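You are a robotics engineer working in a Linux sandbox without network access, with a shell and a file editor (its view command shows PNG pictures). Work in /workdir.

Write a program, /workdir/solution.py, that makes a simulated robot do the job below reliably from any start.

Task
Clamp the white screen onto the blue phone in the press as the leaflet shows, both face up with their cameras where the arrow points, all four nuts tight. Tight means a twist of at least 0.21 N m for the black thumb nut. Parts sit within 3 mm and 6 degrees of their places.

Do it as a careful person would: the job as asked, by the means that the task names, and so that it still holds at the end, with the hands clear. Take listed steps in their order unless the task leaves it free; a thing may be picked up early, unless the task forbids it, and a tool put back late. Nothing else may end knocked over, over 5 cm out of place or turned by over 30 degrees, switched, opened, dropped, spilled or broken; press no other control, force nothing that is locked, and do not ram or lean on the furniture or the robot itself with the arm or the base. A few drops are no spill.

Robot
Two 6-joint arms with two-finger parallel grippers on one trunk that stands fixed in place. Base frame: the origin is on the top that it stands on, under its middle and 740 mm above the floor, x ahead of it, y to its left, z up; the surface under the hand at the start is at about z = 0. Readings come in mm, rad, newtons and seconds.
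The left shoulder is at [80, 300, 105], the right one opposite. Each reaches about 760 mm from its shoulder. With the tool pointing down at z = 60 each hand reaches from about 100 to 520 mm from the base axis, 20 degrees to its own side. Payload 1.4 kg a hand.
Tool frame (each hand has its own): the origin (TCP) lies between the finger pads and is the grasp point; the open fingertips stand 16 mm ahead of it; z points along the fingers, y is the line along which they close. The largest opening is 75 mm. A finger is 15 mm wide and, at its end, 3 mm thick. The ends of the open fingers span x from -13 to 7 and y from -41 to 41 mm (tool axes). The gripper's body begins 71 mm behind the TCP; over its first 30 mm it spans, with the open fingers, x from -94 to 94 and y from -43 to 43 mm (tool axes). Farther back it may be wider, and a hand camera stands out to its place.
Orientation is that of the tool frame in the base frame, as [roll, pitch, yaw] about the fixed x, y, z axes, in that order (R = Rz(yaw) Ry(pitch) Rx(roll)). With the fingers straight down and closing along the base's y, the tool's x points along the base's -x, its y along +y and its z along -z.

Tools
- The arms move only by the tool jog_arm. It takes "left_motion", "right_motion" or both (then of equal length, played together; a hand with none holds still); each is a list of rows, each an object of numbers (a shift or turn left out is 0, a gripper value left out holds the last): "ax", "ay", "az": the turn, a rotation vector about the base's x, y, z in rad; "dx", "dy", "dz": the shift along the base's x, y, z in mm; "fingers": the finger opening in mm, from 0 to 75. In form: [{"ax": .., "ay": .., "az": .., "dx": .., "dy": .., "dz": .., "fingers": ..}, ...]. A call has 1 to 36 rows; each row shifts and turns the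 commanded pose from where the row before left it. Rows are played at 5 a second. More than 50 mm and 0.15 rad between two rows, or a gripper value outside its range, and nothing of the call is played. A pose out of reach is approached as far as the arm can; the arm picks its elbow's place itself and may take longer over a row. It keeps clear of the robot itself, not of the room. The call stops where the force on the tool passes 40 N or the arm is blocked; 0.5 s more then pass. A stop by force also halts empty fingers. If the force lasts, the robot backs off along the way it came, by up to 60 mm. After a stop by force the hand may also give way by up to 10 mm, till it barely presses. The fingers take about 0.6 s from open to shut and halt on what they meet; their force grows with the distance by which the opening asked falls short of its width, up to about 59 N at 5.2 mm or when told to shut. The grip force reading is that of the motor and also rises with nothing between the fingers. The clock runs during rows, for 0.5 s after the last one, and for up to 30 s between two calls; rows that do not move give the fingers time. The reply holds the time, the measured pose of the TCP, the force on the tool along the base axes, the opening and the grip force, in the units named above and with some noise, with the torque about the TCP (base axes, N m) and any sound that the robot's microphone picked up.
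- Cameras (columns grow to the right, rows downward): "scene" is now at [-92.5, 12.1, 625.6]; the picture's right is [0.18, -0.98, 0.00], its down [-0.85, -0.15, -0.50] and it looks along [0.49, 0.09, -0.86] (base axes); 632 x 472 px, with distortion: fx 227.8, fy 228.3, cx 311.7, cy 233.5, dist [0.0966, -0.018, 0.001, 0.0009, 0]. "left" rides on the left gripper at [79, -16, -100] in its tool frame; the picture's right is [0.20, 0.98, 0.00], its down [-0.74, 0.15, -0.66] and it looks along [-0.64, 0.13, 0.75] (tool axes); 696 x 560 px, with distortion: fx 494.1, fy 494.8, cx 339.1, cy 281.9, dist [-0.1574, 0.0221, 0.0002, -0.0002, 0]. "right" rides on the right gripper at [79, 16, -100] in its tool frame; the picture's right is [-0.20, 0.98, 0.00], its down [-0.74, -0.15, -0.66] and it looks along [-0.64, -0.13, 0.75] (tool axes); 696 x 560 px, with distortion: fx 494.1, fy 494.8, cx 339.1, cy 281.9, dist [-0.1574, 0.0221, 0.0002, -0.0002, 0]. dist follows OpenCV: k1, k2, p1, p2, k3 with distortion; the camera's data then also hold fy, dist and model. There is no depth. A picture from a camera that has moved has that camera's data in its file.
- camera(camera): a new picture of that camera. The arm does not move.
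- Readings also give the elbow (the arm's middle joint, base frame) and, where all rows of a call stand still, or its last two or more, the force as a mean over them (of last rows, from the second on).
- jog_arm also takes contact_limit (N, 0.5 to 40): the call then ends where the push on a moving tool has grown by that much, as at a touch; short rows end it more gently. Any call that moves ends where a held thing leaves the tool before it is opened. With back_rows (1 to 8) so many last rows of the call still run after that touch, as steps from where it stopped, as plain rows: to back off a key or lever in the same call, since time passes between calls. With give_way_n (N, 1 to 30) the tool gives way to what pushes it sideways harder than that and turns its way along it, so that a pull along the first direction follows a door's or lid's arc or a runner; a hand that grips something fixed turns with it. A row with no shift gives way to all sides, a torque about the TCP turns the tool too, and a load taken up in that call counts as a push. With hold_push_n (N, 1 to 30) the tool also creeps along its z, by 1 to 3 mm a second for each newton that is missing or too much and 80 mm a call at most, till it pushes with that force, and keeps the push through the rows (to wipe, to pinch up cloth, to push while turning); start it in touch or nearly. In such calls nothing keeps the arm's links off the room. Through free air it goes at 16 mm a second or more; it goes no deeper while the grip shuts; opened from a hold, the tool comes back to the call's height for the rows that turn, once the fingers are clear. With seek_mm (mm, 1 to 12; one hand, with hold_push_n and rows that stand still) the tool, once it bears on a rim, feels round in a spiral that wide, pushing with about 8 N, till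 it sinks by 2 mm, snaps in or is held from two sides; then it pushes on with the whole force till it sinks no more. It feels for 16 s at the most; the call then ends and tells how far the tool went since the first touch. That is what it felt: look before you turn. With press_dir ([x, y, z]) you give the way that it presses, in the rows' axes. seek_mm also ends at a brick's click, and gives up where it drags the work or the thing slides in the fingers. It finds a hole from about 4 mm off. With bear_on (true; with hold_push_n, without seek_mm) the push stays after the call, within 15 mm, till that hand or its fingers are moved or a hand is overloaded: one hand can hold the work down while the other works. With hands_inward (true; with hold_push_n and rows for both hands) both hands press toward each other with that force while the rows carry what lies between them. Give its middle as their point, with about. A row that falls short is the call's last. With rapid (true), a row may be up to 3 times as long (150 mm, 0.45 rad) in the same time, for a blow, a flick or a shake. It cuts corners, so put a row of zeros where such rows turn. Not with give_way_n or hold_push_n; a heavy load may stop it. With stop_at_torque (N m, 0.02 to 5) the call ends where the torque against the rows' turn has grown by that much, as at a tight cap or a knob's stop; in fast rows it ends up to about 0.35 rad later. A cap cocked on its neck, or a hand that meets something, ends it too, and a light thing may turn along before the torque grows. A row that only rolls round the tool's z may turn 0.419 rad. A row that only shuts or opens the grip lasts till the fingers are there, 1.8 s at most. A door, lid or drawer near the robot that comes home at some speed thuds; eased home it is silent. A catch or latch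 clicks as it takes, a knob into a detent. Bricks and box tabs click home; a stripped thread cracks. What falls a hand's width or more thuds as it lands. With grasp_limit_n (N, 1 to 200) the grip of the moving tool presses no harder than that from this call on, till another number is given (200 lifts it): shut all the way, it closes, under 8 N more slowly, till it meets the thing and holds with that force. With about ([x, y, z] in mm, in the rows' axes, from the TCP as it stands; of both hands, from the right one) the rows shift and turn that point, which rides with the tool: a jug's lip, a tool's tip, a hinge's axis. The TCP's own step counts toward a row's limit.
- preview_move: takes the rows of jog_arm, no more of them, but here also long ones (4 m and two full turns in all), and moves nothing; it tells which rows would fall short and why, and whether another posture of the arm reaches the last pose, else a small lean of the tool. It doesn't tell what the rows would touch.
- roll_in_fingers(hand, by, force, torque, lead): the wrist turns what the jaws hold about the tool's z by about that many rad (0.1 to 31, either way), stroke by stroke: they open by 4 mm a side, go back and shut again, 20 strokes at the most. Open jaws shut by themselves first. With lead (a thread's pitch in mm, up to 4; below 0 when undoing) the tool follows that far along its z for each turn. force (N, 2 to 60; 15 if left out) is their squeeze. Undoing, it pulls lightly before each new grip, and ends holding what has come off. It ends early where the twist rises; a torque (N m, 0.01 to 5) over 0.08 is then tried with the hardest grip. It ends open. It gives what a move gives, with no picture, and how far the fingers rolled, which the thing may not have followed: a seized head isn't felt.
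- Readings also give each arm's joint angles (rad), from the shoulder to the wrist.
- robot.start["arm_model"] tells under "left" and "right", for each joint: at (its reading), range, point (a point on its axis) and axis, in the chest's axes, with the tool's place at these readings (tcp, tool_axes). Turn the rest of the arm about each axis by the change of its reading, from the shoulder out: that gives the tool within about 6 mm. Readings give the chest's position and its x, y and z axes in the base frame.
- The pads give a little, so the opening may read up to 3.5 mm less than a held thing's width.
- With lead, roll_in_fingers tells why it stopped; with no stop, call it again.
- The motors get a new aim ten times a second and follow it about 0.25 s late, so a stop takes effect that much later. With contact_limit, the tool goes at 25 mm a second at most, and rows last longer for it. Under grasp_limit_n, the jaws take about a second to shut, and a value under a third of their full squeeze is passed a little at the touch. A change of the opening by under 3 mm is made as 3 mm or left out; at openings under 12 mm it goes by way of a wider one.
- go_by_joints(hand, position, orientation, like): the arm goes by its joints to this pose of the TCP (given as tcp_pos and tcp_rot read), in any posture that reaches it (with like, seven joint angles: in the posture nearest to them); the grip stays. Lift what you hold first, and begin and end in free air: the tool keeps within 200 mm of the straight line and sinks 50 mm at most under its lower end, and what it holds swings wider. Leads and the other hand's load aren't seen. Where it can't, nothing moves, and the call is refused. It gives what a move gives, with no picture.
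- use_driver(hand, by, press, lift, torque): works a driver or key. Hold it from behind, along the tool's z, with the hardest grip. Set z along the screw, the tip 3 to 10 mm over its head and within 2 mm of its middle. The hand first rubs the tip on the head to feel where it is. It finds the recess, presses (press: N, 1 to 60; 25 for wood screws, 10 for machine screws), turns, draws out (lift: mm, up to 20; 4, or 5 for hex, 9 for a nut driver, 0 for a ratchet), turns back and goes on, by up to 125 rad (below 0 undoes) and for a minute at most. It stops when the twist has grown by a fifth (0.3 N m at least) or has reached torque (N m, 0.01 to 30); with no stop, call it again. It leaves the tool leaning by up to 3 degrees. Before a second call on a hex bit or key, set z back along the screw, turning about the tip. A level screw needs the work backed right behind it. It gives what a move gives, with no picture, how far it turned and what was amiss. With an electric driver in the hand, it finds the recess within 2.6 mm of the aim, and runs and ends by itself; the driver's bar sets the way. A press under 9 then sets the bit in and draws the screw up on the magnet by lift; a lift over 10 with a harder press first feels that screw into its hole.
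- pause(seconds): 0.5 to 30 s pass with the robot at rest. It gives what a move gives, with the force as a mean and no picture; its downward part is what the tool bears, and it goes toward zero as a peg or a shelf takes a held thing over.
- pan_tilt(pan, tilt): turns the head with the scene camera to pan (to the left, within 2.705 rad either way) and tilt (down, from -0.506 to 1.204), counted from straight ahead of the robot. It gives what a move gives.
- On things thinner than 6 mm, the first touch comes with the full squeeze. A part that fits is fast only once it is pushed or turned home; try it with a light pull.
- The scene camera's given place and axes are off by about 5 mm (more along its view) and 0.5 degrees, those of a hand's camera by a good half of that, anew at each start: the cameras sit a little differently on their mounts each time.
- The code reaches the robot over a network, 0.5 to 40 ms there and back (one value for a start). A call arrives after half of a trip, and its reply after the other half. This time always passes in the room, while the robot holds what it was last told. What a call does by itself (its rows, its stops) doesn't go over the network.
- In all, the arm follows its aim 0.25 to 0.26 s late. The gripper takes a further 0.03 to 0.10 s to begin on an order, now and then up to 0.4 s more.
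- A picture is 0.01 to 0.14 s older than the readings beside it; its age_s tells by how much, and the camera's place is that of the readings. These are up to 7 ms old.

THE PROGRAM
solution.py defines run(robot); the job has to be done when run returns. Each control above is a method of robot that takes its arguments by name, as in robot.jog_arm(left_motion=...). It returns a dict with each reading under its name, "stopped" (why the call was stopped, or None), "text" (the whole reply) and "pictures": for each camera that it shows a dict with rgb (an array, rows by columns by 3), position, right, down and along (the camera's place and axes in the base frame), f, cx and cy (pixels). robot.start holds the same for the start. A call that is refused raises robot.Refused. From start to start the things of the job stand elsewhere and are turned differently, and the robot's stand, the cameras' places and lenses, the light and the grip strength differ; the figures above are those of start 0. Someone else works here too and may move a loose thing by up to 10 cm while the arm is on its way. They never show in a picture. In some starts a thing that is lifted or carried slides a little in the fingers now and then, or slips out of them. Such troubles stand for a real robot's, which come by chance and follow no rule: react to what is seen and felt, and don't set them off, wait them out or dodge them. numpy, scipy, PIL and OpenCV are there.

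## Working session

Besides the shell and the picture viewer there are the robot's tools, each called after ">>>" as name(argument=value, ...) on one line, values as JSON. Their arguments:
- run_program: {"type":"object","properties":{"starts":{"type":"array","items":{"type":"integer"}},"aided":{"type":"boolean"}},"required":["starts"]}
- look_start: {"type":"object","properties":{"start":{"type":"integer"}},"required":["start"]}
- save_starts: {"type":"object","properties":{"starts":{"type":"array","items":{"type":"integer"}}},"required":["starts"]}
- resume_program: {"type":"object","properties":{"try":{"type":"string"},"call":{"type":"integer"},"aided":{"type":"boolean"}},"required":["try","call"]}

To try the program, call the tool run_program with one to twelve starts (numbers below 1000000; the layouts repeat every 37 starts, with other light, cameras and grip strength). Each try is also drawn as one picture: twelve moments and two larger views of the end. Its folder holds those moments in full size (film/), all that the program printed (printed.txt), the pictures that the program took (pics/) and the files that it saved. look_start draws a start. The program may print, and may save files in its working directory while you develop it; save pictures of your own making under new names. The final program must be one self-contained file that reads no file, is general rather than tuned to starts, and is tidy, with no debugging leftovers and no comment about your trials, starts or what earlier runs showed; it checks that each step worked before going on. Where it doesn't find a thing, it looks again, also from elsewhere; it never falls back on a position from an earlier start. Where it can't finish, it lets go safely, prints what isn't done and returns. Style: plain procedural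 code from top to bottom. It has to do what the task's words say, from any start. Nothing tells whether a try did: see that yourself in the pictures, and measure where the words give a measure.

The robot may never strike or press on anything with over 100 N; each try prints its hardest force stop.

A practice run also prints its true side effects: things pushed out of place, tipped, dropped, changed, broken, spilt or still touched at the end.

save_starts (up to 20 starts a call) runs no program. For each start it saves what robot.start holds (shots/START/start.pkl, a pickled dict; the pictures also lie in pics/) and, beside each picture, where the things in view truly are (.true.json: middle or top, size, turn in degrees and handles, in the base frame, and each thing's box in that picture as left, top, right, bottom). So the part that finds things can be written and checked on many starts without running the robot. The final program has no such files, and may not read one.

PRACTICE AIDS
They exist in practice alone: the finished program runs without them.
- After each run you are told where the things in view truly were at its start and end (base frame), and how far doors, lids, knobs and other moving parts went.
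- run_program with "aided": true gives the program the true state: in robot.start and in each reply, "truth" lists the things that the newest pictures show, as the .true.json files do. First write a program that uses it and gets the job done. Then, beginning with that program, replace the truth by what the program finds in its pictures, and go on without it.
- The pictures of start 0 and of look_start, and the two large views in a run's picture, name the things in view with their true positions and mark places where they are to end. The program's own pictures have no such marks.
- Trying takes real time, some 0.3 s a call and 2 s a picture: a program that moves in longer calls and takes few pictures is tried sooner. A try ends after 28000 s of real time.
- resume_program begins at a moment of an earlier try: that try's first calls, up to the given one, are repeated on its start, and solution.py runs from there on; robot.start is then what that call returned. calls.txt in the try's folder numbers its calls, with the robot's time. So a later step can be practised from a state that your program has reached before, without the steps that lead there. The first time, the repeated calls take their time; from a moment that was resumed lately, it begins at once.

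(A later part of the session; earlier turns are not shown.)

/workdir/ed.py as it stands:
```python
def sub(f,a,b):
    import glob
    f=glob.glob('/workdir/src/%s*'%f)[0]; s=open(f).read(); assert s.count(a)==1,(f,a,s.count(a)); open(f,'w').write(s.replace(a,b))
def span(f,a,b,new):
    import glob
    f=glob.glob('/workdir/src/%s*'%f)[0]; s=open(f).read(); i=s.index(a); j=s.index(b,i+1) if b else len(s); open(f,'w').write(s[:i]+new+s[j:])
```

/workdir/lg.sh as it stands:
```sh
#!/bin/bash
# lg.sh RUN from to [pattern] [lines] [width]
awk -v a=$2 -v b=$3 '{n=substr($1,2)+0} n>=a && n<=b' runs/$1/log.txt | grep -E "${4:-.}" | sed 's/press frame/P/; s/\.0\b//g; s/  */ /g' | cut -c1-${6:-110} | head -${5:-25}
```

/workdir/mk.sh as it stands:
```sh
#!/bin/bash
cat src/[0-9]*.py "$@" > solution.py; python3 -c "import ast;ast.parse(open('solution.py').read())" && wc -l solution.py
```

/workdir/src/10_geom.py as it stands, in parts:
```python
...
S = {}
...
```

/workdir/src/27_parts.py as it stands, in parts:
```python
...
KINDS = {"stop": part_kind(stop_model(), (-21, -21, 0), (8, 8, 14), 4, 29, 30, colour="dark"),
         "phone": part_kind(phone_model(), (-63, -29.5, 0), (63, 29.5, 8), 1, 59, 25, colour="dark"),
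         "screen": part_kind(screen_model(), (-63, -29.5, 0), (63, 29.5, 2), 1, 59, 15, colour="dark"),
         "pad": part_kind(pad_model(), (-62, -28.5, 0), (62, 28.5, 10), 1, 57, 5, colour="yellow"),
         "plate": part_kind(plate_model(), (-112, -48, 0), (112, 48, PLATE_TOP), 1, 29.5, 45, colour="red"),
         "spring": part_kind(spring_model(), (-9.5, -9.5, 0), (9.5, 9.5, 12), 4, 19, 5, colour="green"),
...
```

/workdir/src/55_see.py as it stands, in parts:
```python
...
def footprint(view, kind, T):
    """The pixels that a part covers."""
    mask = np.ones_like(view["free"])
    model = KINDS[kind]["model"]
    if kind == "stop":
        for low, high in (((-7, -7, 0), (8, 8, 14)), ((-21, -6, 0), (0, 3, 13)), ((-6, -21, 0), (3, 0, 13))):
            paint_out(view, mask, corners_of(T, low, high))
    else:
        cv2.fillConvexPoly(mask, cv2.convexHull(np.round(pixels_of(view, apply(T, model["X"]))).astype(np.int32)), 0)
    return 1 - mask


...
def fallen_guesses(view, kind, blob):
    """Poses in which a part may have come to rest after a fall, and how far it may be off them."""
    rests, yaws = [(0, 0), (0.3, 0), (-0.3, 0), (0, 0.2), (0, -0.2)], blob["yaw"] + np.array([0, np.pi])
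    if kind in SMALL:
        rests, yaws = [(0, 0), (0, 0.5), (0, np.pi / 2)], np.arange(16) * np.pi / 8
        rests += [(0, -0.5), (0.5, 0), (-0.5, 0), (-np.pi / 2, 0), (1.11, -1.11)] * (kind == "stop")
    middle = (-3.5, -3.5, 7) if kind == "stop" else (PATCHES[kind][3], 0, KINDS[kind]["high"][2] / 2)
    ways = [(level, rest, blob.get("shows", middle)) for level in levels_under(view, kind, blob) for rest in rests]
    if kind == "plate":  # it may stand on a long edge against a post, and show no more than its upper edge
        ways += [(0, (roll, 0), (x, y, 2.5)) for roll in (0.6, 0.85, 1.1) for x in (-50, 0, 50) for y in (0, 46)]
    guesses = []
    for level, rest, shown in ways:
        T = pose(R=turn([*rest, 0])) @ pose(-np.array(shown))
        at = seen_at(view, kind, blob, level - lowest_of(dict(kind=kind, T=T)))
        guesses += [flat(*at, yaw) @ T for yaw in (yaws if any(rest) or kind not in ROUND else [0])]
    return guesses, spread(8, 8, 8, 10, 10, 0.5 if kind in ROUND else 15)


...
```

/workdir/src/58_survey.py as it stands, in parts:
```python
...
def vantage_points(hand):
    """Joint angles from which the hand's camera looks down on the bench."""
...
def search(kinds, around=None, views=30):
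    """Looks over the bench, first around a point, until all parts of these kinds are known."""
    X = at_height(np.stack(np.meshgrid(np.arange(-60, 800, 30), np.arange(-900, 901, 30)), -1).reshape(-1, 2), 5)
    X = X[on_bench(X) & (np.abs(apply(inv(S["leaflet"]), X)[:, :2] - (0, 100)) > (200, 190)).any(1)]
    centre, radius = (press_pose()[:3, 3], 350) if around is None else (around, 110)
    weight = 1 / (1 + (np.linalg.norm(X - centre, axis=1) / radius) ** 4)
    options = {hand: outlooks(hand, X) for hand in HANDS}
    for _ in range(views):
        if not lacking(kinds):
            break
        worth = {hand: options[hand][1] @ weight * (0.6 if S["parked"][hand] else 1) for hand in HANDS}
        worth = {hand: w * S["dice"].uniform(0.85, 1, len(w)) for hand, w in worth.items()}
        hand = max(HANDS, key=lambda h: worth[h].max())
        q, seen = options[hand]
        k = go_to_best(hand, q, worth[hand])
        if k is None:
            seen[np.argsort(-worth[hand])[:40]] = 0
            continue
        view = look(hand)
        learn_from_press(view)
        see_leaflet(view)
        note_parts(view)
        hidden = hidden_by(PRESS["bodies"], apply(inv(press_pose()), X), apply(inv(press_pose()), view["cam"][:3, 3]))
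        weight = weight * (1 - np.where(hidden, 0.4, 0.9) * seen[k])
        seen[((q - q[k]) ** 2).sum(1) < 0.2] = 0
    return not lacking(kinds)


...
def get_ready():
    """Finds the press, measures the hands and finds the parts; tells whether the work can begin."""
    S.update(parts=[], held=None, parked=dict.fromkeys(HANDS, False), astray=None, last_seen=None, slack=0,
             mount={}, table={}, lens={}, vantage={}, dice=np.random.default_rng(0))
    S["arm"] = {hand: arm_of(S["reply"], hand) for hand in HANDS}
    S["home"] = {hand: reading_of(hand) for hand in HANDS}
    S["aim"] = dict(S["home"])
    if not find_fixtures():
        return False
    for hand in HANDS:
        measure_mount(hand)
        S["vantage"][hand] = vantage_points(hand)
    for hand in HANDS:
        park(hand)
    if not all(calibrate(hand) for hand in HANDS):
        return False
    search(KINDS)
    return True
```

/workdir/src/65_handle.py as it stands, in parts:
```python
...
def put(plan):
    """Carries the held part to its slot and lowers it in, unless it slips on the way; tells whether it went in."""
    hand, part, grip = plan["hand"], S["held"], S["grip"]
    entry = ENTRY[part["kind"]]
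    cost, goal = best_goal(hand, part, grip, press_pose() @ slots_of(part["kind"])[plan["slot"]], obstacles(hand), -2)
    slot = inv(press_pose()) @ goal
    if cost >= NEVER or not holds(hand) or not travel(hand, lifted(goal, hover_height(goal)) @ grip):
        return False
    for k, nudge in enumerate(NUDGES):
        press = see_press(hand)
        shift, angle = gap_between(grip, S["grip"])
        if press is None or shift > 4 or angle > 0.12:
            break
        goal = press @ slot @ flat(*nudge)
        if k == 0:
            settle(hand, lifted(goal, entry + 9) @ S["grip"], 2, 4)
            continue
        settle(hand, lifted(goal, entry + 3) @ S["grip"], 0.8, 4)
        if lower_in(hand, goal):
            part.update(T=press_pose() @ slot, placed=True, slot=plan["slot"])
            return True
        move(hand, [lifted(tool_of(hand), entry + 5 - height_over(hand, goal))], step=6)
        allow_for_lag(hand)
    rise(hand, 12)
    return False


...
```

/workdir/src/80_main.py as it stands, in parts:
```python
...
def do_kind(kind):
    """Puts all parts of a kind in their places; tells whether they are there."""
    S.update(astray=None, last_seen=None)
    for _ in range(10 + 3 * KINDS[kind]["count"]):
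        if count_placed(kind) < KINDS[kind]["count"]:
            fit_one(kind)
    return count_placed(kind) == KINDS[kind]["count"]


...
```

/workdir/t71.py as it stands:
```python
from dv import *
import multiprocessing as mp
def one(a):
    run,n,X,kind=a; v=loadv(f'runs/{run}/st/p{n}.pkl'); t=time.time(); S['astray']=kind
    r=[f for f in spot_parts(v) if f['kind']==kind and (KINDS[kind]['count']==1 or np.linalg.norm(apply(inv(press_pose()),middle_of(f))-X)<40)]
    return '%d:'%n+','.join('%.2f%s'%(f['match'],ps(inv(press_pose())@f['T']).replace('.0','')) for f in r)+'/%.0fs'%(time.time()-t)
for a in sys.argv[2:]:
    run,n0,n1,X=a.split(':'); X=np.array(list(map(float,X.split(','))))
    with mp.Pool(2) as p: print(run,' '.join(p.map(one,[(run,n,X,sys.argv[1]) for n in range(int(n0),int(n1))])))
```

View /workdir/v/s.png

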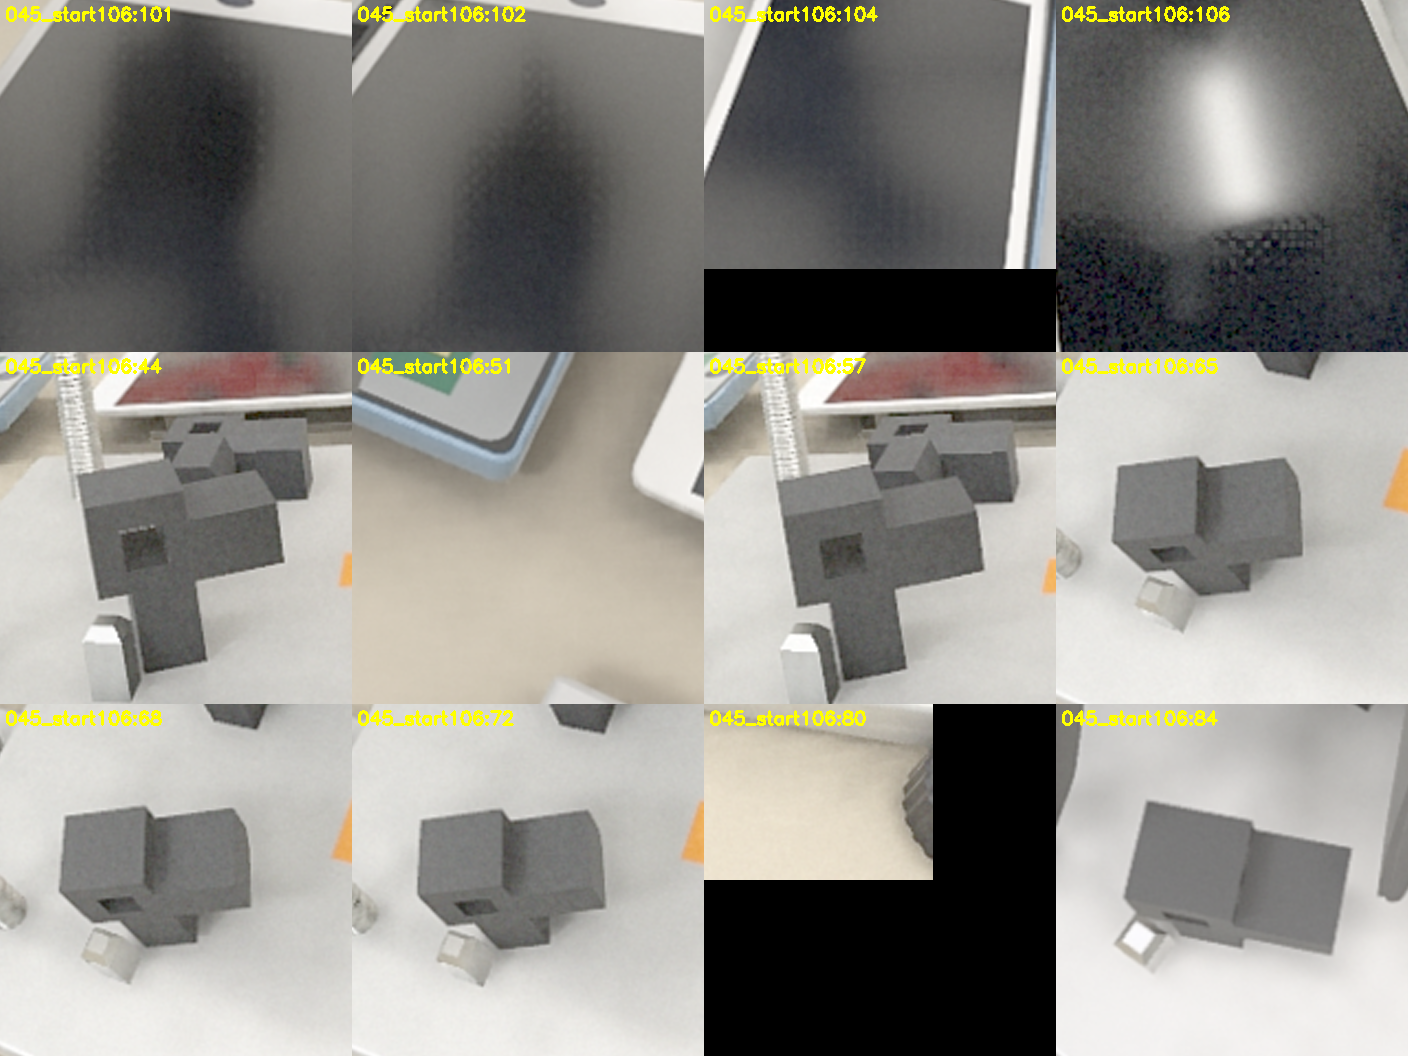

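```bash
cd /workdir && ./lg.sh 045_start106 100 222 "PLAN|refit stop|spot.*stop|TAKE|mv" 70 135
```

```text
[100 p37] refit stop 0.22 47 d [ 1.6 -0.1 -1.1 0.3 0.1 0.6]
[102 p38] refit stop 0.12 24 d [ 0.8 -4.5 -0.4 0.4 -0.2 0.4]
[106 p40] spot screen0.70@431,155 nut1.00@154,-48 stop0.99@345,127 nut0.87@249,-76 nut1.00@221,-143 spring1.00@209,-200 spring1.00@410,
[110 p42] spot phone0.99@437,127 screen0.97@450,-17 nut0.88@249,-75 stop0.99@346,127
[112 p43] spot stop0.80@307,-8 nut1.00@155,-47
[112 p43] PLAN stop right slot tool_across cost 4 seat [-6.5, -2, -1.57, 0.77, 0] gap 41 at (307.1 -8.3 28.3 y111.7 t88.7)
[115 p44] refit stop 0.34 144 d [-2.8 -4.8 -1.5 4.9 8.4 -2.7]
[115 p44] refit stop 0.61 252 d [-0.7 -2.7 -1.3 -1.3 0.6 -7.3]
[115 p44] spot phone0.92@437,125 pad0.86@485,280 stop0.98@348,127 stop0.75@393,61 stop0.75@406,24
[115 p44] TAKE False gap 41.2 grip 0.1
[115 p44] PLAN stop left slot 1 cost 2.4 seat [-6.5, -2, 1.57, 0.39, 0] gap 45 at (348.4 127.9 -1.2 y-76.7 t0.1)
[118 p45] refit stop 0.25 65 d [ 7.7 -5.8 3. 3.7 -0.2 0.8]
[118 p45] refit stop 0.38 102 d [10.4 -2.6 3.7 4.8 -2.9 0.5]
[118 p45] refit stop 0.40 63 d [-2. 2. 1. 3.2 -8.2 -1. ]
[118 p45] refit stop 0.82 105 d [-0.7 1.6 -6.1 3.5 6.3 0.1]
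[118 p45] refit stop 0.98 416 d [ 0.1 -0.9 -0.3 0. 0.1 0.1]
[118 p45] refit stop 0.98 416 d [-0. 0. -0. 0. 0.1 0. ]
[118 p45] refit stop 0.85 300 d [ -0. 0.1 13.9 -127.2 -127.3 0. ]
[120 p46] refit stop 0.97 447 d [-0.3 -0.1 -0.4 0. 0.1 0.1]
[122 p46] mv 1 miss [-0.5 -0.9 -0.5 0. -0.2 0.1] F [-2.4 2. -0.8]
[125 p47] refit stop 0.96 334 d [-0.1 -0. 0.9 0.4 0.3 0.1]
[125 p47] TAKE True gap 28.3 grip 29.3
[127 p48] refit stop 0.97 355 d [ 0. 0.8 -2.7 3.8 -0. 0.4]
[130 p49] refit stop 0.95 349 d [-0. 0.1 -0.1 0.2 0. 0.1]
[135 p49] mv 1 miss [ 1.1 0.2 0.3 0.2 0.1 -0.2] F [ 0.3 -1.7 0.7]
[136 p49] mv 1 miss [ 1.4 0. 1.4 0.1 0. -0.2] F [ 2.2 -4.6 4.5]
[139 p50] refit stop 0.97 388 d [-0.6 -0. 0.2 0.1 -0.1 -0.3]
[139 p50] PLAN stop left slot None cost 4.8 seat [-6.5, -2, -1.57, 0.39, -0.1] gap 45 at (394.2 61.4 10.1 y102.1 t23.8)
[141 p51] refit stop 0.00 0 d [-0.2 7.2 0.1 -1.5 -0.1 0.3]
[141 p51] refit stop 0.07 20 d [ 7.7 -0.7 3.6 -0.4 1.1 0.1]
[141 p51] refit stop 0.15 51 d [-5.4 -9.7 2. 5.5 -5.5 -3.8]
[141 p51] refit stop 0.20 64 d [ 2.9 -7.8 2.7 0.6 -1.5 1.6]
[141 p51] TAKE False gap 45.4 grip 0.1
[141 p51] PLAN stop left slot None cost 6.5 seat [-2, -6.5, 0, 0.7, 0.1] gap 45 at (403.8 25.8 -5.1 y-8.1 t32.7)
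[143 p52] refit stop 0.15 38 d [ 8.4 7.4 7.5 -2.9 0.6 0.6]
[143 p52] refit stop 0.31 81 d [11.8 -4.4 9.8 -3.3 -4.1 -1.8]
[143 p52] TAKE False gap 45.4 grip 0.1
[145 p53] spot phone1.00@436,126 screen1.00@450,-18 nut0.88@249,-75 stop0.95@314,-22
[145 p53] PLAN stop None
[151 p56] spot stop0.79@307,-8 nut1.00@155,-48 nut0.94@250,-76 nut1.00@222,-143 nut0.95@324,-411 spring1.00@398,-110 spring1.00@210,-20
[151 p56] PLAN stop right slot tool_across cost 4.4 seat [-6.5, -2, -1.57, 0.77, 0] gap 41 at (307.3 -8.6 29.2 y113 t90.4)
[154 p57] refit stop 0.40 164 d [-0. -0.8 -0.7 1.6 1.9 -0.3]
[154 p57] refit stop 0.56 233 d [ 0. -1.3 -0.9 0.5 1.7 -1.8]
[154 p57] TAKE False gap 41.2 grip 0
[164 p62] spot phone0.97@436,127 nut0.99@221,-143 nut1.00@154,-49 nut0.82@249,-76 stop0.77@299,-6
[164 p62] PLAN stop right slot 2 cost 1.4 seat [-2, -6.5, 0, 0.13, 0] gap 45 at (299.9 -6.5 26.9 y45.4 t22.3)
[166 p63] refit stop 0.37 140 d [-1.7 1.9 2.4 6.5 4.4 0.1]
[166 p63] refit stop 0.42 159 d [-2. 1.8 2.3 6.3 6.4 0.2]
[166 p63] TAKE False gap 45.9 grip 0.1
[168 p64] spot screen0.99@451,-18 phone1.00@439,128 pad1.00@484,280 stop0.73@299,-8
[168 p64] PLAN stop right slot 2 cost 2.6 seat [-2, -6.5, 0, 0.39, 0] gap 45 at (299.2 -8.7 26.5 y44.6 t27.8)
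[170 p65] refit stop 0.52 171 d [-5.3 3.4 2.3 7.4 16.4 5.6]
[170 p65] refit stop 0.53 173 d [-5. 3.3 2. 7.3 16.2 5.5]
[170 p65] TAKE False gap 44.8 grip 0.1
[174 p67] spot screen0.99@451,-17 phone1.00@439,128 pad1.00@483,281 stop0.73@299,-8
[174 p67] PLAN stop right slot 2 cost 2.8 seat [-2, -6.5, 0, 0.39, 0] gap 45 at (299.1 -8.4 26 y45 t28)
[176 p68] refit stop 0.53 192 d [-5.8 2.7 3. 4. 5. 4. ]
[176 p68] refit stop 0.57 205 d [-5.7 2.7 2.9 4. 4.9 4. ]
[176 p68] TAKE False gap 44.8 grip 0.1
[178 p69] spot screen0.99@452,-17 phone1.00@439,128 pad1.00@484,281 stop0.73@299,-8
[178 p69] PLAN stop right slot 2 cost 2.7 seat [-2, -6.5, 0, 0.39, 0] gap 45 at (299.7 -8.5 26 y44.5 t27.6)
[180 p70] refit stop 0.53 185 d [-6.3 3.1 2.5 4.4 6. 4.1]
[180 p70] refit stop 0.53 174 d [-6.2 3.1 2.4 7.4 17.4 4.7]
[180 p70] TAKE False gap 44.8 grip 0
[182 p71] spot screen0.99@452,-17 phone1.00@439,128 pad1.00@484,281 stop0.76@299,-8
[182 p71] PLAN stop right slot 2 cost 2.2 seat [-2, -6.5, 0, 0.39, 0] gap 45 at (299.3 -8.7 26.9 y42.1 t26.7)
[184 p72] refit stop 0.54 178 d [-5.9 2.5 2.2 6. 14.9 4.3]
[184 p72] refit stop 0.55 181 d [-5.9 2.5 2.2 6.1 15.1 4.3]
[184 p72] TAKE False gap 44.8 grip 0.1
[204 p82] spot screen0.97@451,-17 phone0.99@438,128 pad0.98@483,282 stop0.87@293,-11
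```

```bash
cd /workdir && python - <<'E'
from ed import *
sub('55','''        rests += [(0, -0.5), (0.5, 0), (-0.5, 0), (-np.pi / 2, 0), (1.11, -1.11)] * (kind == "stop")
''','''    if kind == "stop":
        rests += [(0, -0.5), (0.5, 0), (-0.5, 0), (-np.pi / 2, 0), (np.pi / 2, 0), (0, -np.pi / 2), (1.11, -1.11)]
''')
E
python t71.py stop 045_start106:43:45:-66,-25,28 045_start106:53:73:-66,-25,28
```

```text
045_start106 43:0.94(-69.2 -18.4 33.2 y150.1 t89.9)/3s 44:0.74(-65.2 -29 35.6 y-157.8 t89.6)/27s
045_start106 53:0.96(-63.4 -32.1 33.3 y-156.7 t89.8)/14s 54:0.96(-64.4 -30.4 33.2 y-156.5 t89.9)/17s 55:0.89(-63.8 -32 34.2 y-157 t89.7)/5s 56:0.94(-69.5 -18.3 34.4 y-42.9 t90.5)/12s 57:0.75(-65 -29.7 34.9 y-157.5 t89.5)/19s 58:0.96(-64 -31.5 34.3 y-157.4 t90)/16s 59:0.95(-65.6 -33.4 34.2 y-157.1 t89.3)/15s 60:0.96(-64.7 -31.6 34.3 y-156.5 t90.7)/10s 61:0.96(-62.7 -30.3 34.7 y-157.2 t89.9)/15s 62:0.96(-66.2 -31 33.4 y-156.7 t89.7)/8s 63:0.96(-65.9 -31.8 35.4 y-156.7 t90.1)/22s 64:0.96(-64.7 -30.6 33.9 y-157.2 t89.8)/6s 65:0.94(-65.8 -32.2 35.2 y-156.8 t90)/13s 66:0.96(-65.4 -31.8 34.6 y-156.8 t89.6)/17s 67:0.96(-64.9 -30.8 33.5 y-157.2 t90)/10s 68:0.94(-65.3 -32 35.1 y-156.8 t90.1)/16s 69:0.96(-65 -30 33.4 y-157.3 t89.4)/7s 70:0.93(-65 -32.2 35.2 y-156.9 t90.1)/14s 71:0.96(-65 -30.2 34 y-157.1 t89.3)/6s 72:0.94(-65.2 -32 34.9 y-157.2 t90.2)/18s
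```

```bash
cd /workdir && python - <<'E'
from ed import *
sub('58','''        worth = {hand: w * S["dice"].uniform(0.85, 1, len(w)) for hand, w in worth.items()}
''','''        worth = {hand: w * S["fresh"][hand] * S["dice"].uniform(0.85, 1, len(w)) for hand, w in worth.items()}
''')
sub('58','''        seen[((q - q[k]) ** 2).sum(1) < 0.2] = 0
''','''        alike_views = ((q - q[k]) ** 2).sum(1) < 0.2
        seen[alike_views] = 0
        S["fresh"][hand][alike_views] *= 0.7
''')
sub('58','''        S["vantage"][hand] = vantage_points(hand)
''','''        S["vantage"][hand] = vantage_points(hand)
        S["fresh"][hand] = np.ones(len(S["vantage"][hand]))
''')
sub('58','vantage={}, dice','vantage={}, fresh={}, dice')
sub('10','''#   slack  ''','''#   vantage        postures from which to search the bench;  fresh: sinks for those that have been used
#   slack  ''')
sub('80','range(10 + 3 * KINDS','range(16 + 4 * KINDS')
sub('65','S["grip"], 0.8, 4)','S["grip"], 0.8, 8)')
E
./lg.sh 045_start110 250 272 "" 24 130; ./lg.sh 045_start100 204 220 "" 20 130
```

```text
[250 p82] mv 1 miss [-0.1 -0.2 0.7 -0.1 -0.1 0.2] F [ 2. -1.5 4.2]
[250 p82] PUT True
[253 p83] press left 0.74 951 (325.4 22.2 0 y-90 t0)
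[253 p83] refit spring 0.87 197 d [ 0.6 1. 0.2 0. -0.3 -0. ]
[253 p83] SITS True spring
[253 p83] PLAN spring right slot 0 cost 1.8 seat [0, 0, 0.52, 0.13, 0] gap 35 at (156.4 -152.9 -1.4 y0.1 t0)
[256 p84] press right 0.66 357 (325.4 22.3 0 y-90 t0)
[256 p84] refit nut 0.97 62 d [-0.2 -1. -0.3 -0. -0. -0. ]
[256 p84] refit spring 0.99 275 d [ 0.2 -0.4 0.4 -0. 0. 0. ]
[257 p84] settle True [-0.2 -0.8 1.5 0.3 -0.2 -0.2] F [-1.1 -0.4 0.8]
[258 p85] refit spring 0.95 297 d [ 0.8 -0. 0. -0. 0. -0. ]
[259 p85] settle True [-0.1 -0.7 0.6 -0.2 0.1 -0.3] F [-0.6 0.1 1.5]
[260 p85] mv 1 miss [ 0.4 0.2 1.1 -0.1 -0. -0.3] F [-1.2 0.2 1.7]
[261 p85] STOP jog_arm stopped in row 2 (right hand): the force on the tool passed its limit at 40 N (the readings are from after 
[263 p86] refit spring 0.78 173 d [ 0. -0.1 -0.5 0.3 0.3 0. ]
[263 p86] TAKE True gap 15.5 grip 7.5
[265 p87] refit spring 0.81 178 d [ 0. -0. -0. 0.1 0.1 0. ]
[265 p87] press right 0.72 1482 (325.4 22.3 0 y-90 t0)
[266 p87] settle True [-0.5 -0.3 -0. -0.1 0.3 -0.4] F [3.2 3. 0.9]
[267 p88] refit spring 0.79 174 d [-0.1 0. 0.1 0.1 0. 0. ]
[267 p88] press right 0.74 1564 (325.4 22.4 0 y-90 t0)
[271 p88] settle True [-0.2 0.3 -0.4 -0.1 0. -0.2] F [ 0.5 0.3 -2.5]
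[272 p88] mv 1 miss [-0.4 -0.1 3.7 0. 0.1 0. ] F [3.8 1.7 8.3]
[204 p61] refit pad 0.99 947 d [ 0.2 0. 0.1 -0.1 -0. 0.1]
[204 p61] press left 0.98 442 (326.8 -180.1 0 y-90.5 t0)
[206 p61] settle True [ 0.5 -0.1 0.5 0.4 0.2 0.1] F [-1.7 2.6 0.6]
[207 p62] refit pad 1.00 952 d [-0.1 -0. -0.1 0. 0. -0.1]
[207 p62] press left 0.87 828 (327.2 -179.9 0 y-90.6 t0)
[209 p62] settle True [-0.1 -0.2 0.1 0.1 -0.1 -0.1] F [ 0.9 -0.8 -2.1]
[210 p62] mv 1 miss [-1.2 1.5 2. 0.2 -0. -0. ] F [ 0.4 -0.2 -0.9]
[211 p62] mv 1 miss [-1.5 0.6 3.2 0.1 -0.1 0. ] F [ 1.7 -1.7 0.7]
[211 p62] PUT True
[214 p63] press left 0.84 984 (327.1 -179.6 0 y-90.6 t0)
[214 p63] refit pad 1.00 481 d [ 2.8 0.8 -0.3 -0.2 0.6 0. ]
[216 p64] press left 0.88 703 (327.1 -179.6 0 y-90.6 t0)
[216 p64] refit pad 1.00 313 d [ 3.7 1.7 -0.7 -0.1 0.7 0. ]
[216 p64] SITS False pad
[216 p64] PLAN pad right slot 0 cost 1.4 seat [0, 0, 0, 0, 0] gap 73 at (325.4 -176.3 23.3 y89.4 t0.7)
[219 p65] press right 0.84 1264 (327.1 -179.6 0 y-90.6 t0)
[219 p65] refit pad 1.00 705 d [-2.2 0.3 0. 0.1 -0.9 0.2]
```

```bash
cd /workdir && ./mk.sh dev/dbg.py; grep -n "^261\|^ *261" runs/045_start110/calls.txt | cut -c1-400; grep "261 p85" runs/045_start110/log.txt | cut -c1-400
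```

```text
2389 solution.py
261:261 344.8 s jog_arm
[261 p85]   STOP jog_arm stopped in row 2 (right hand): the force on the tool passed its limit at 40 N (the readings are from after the stop); the commanded pose is now the measured one []
```

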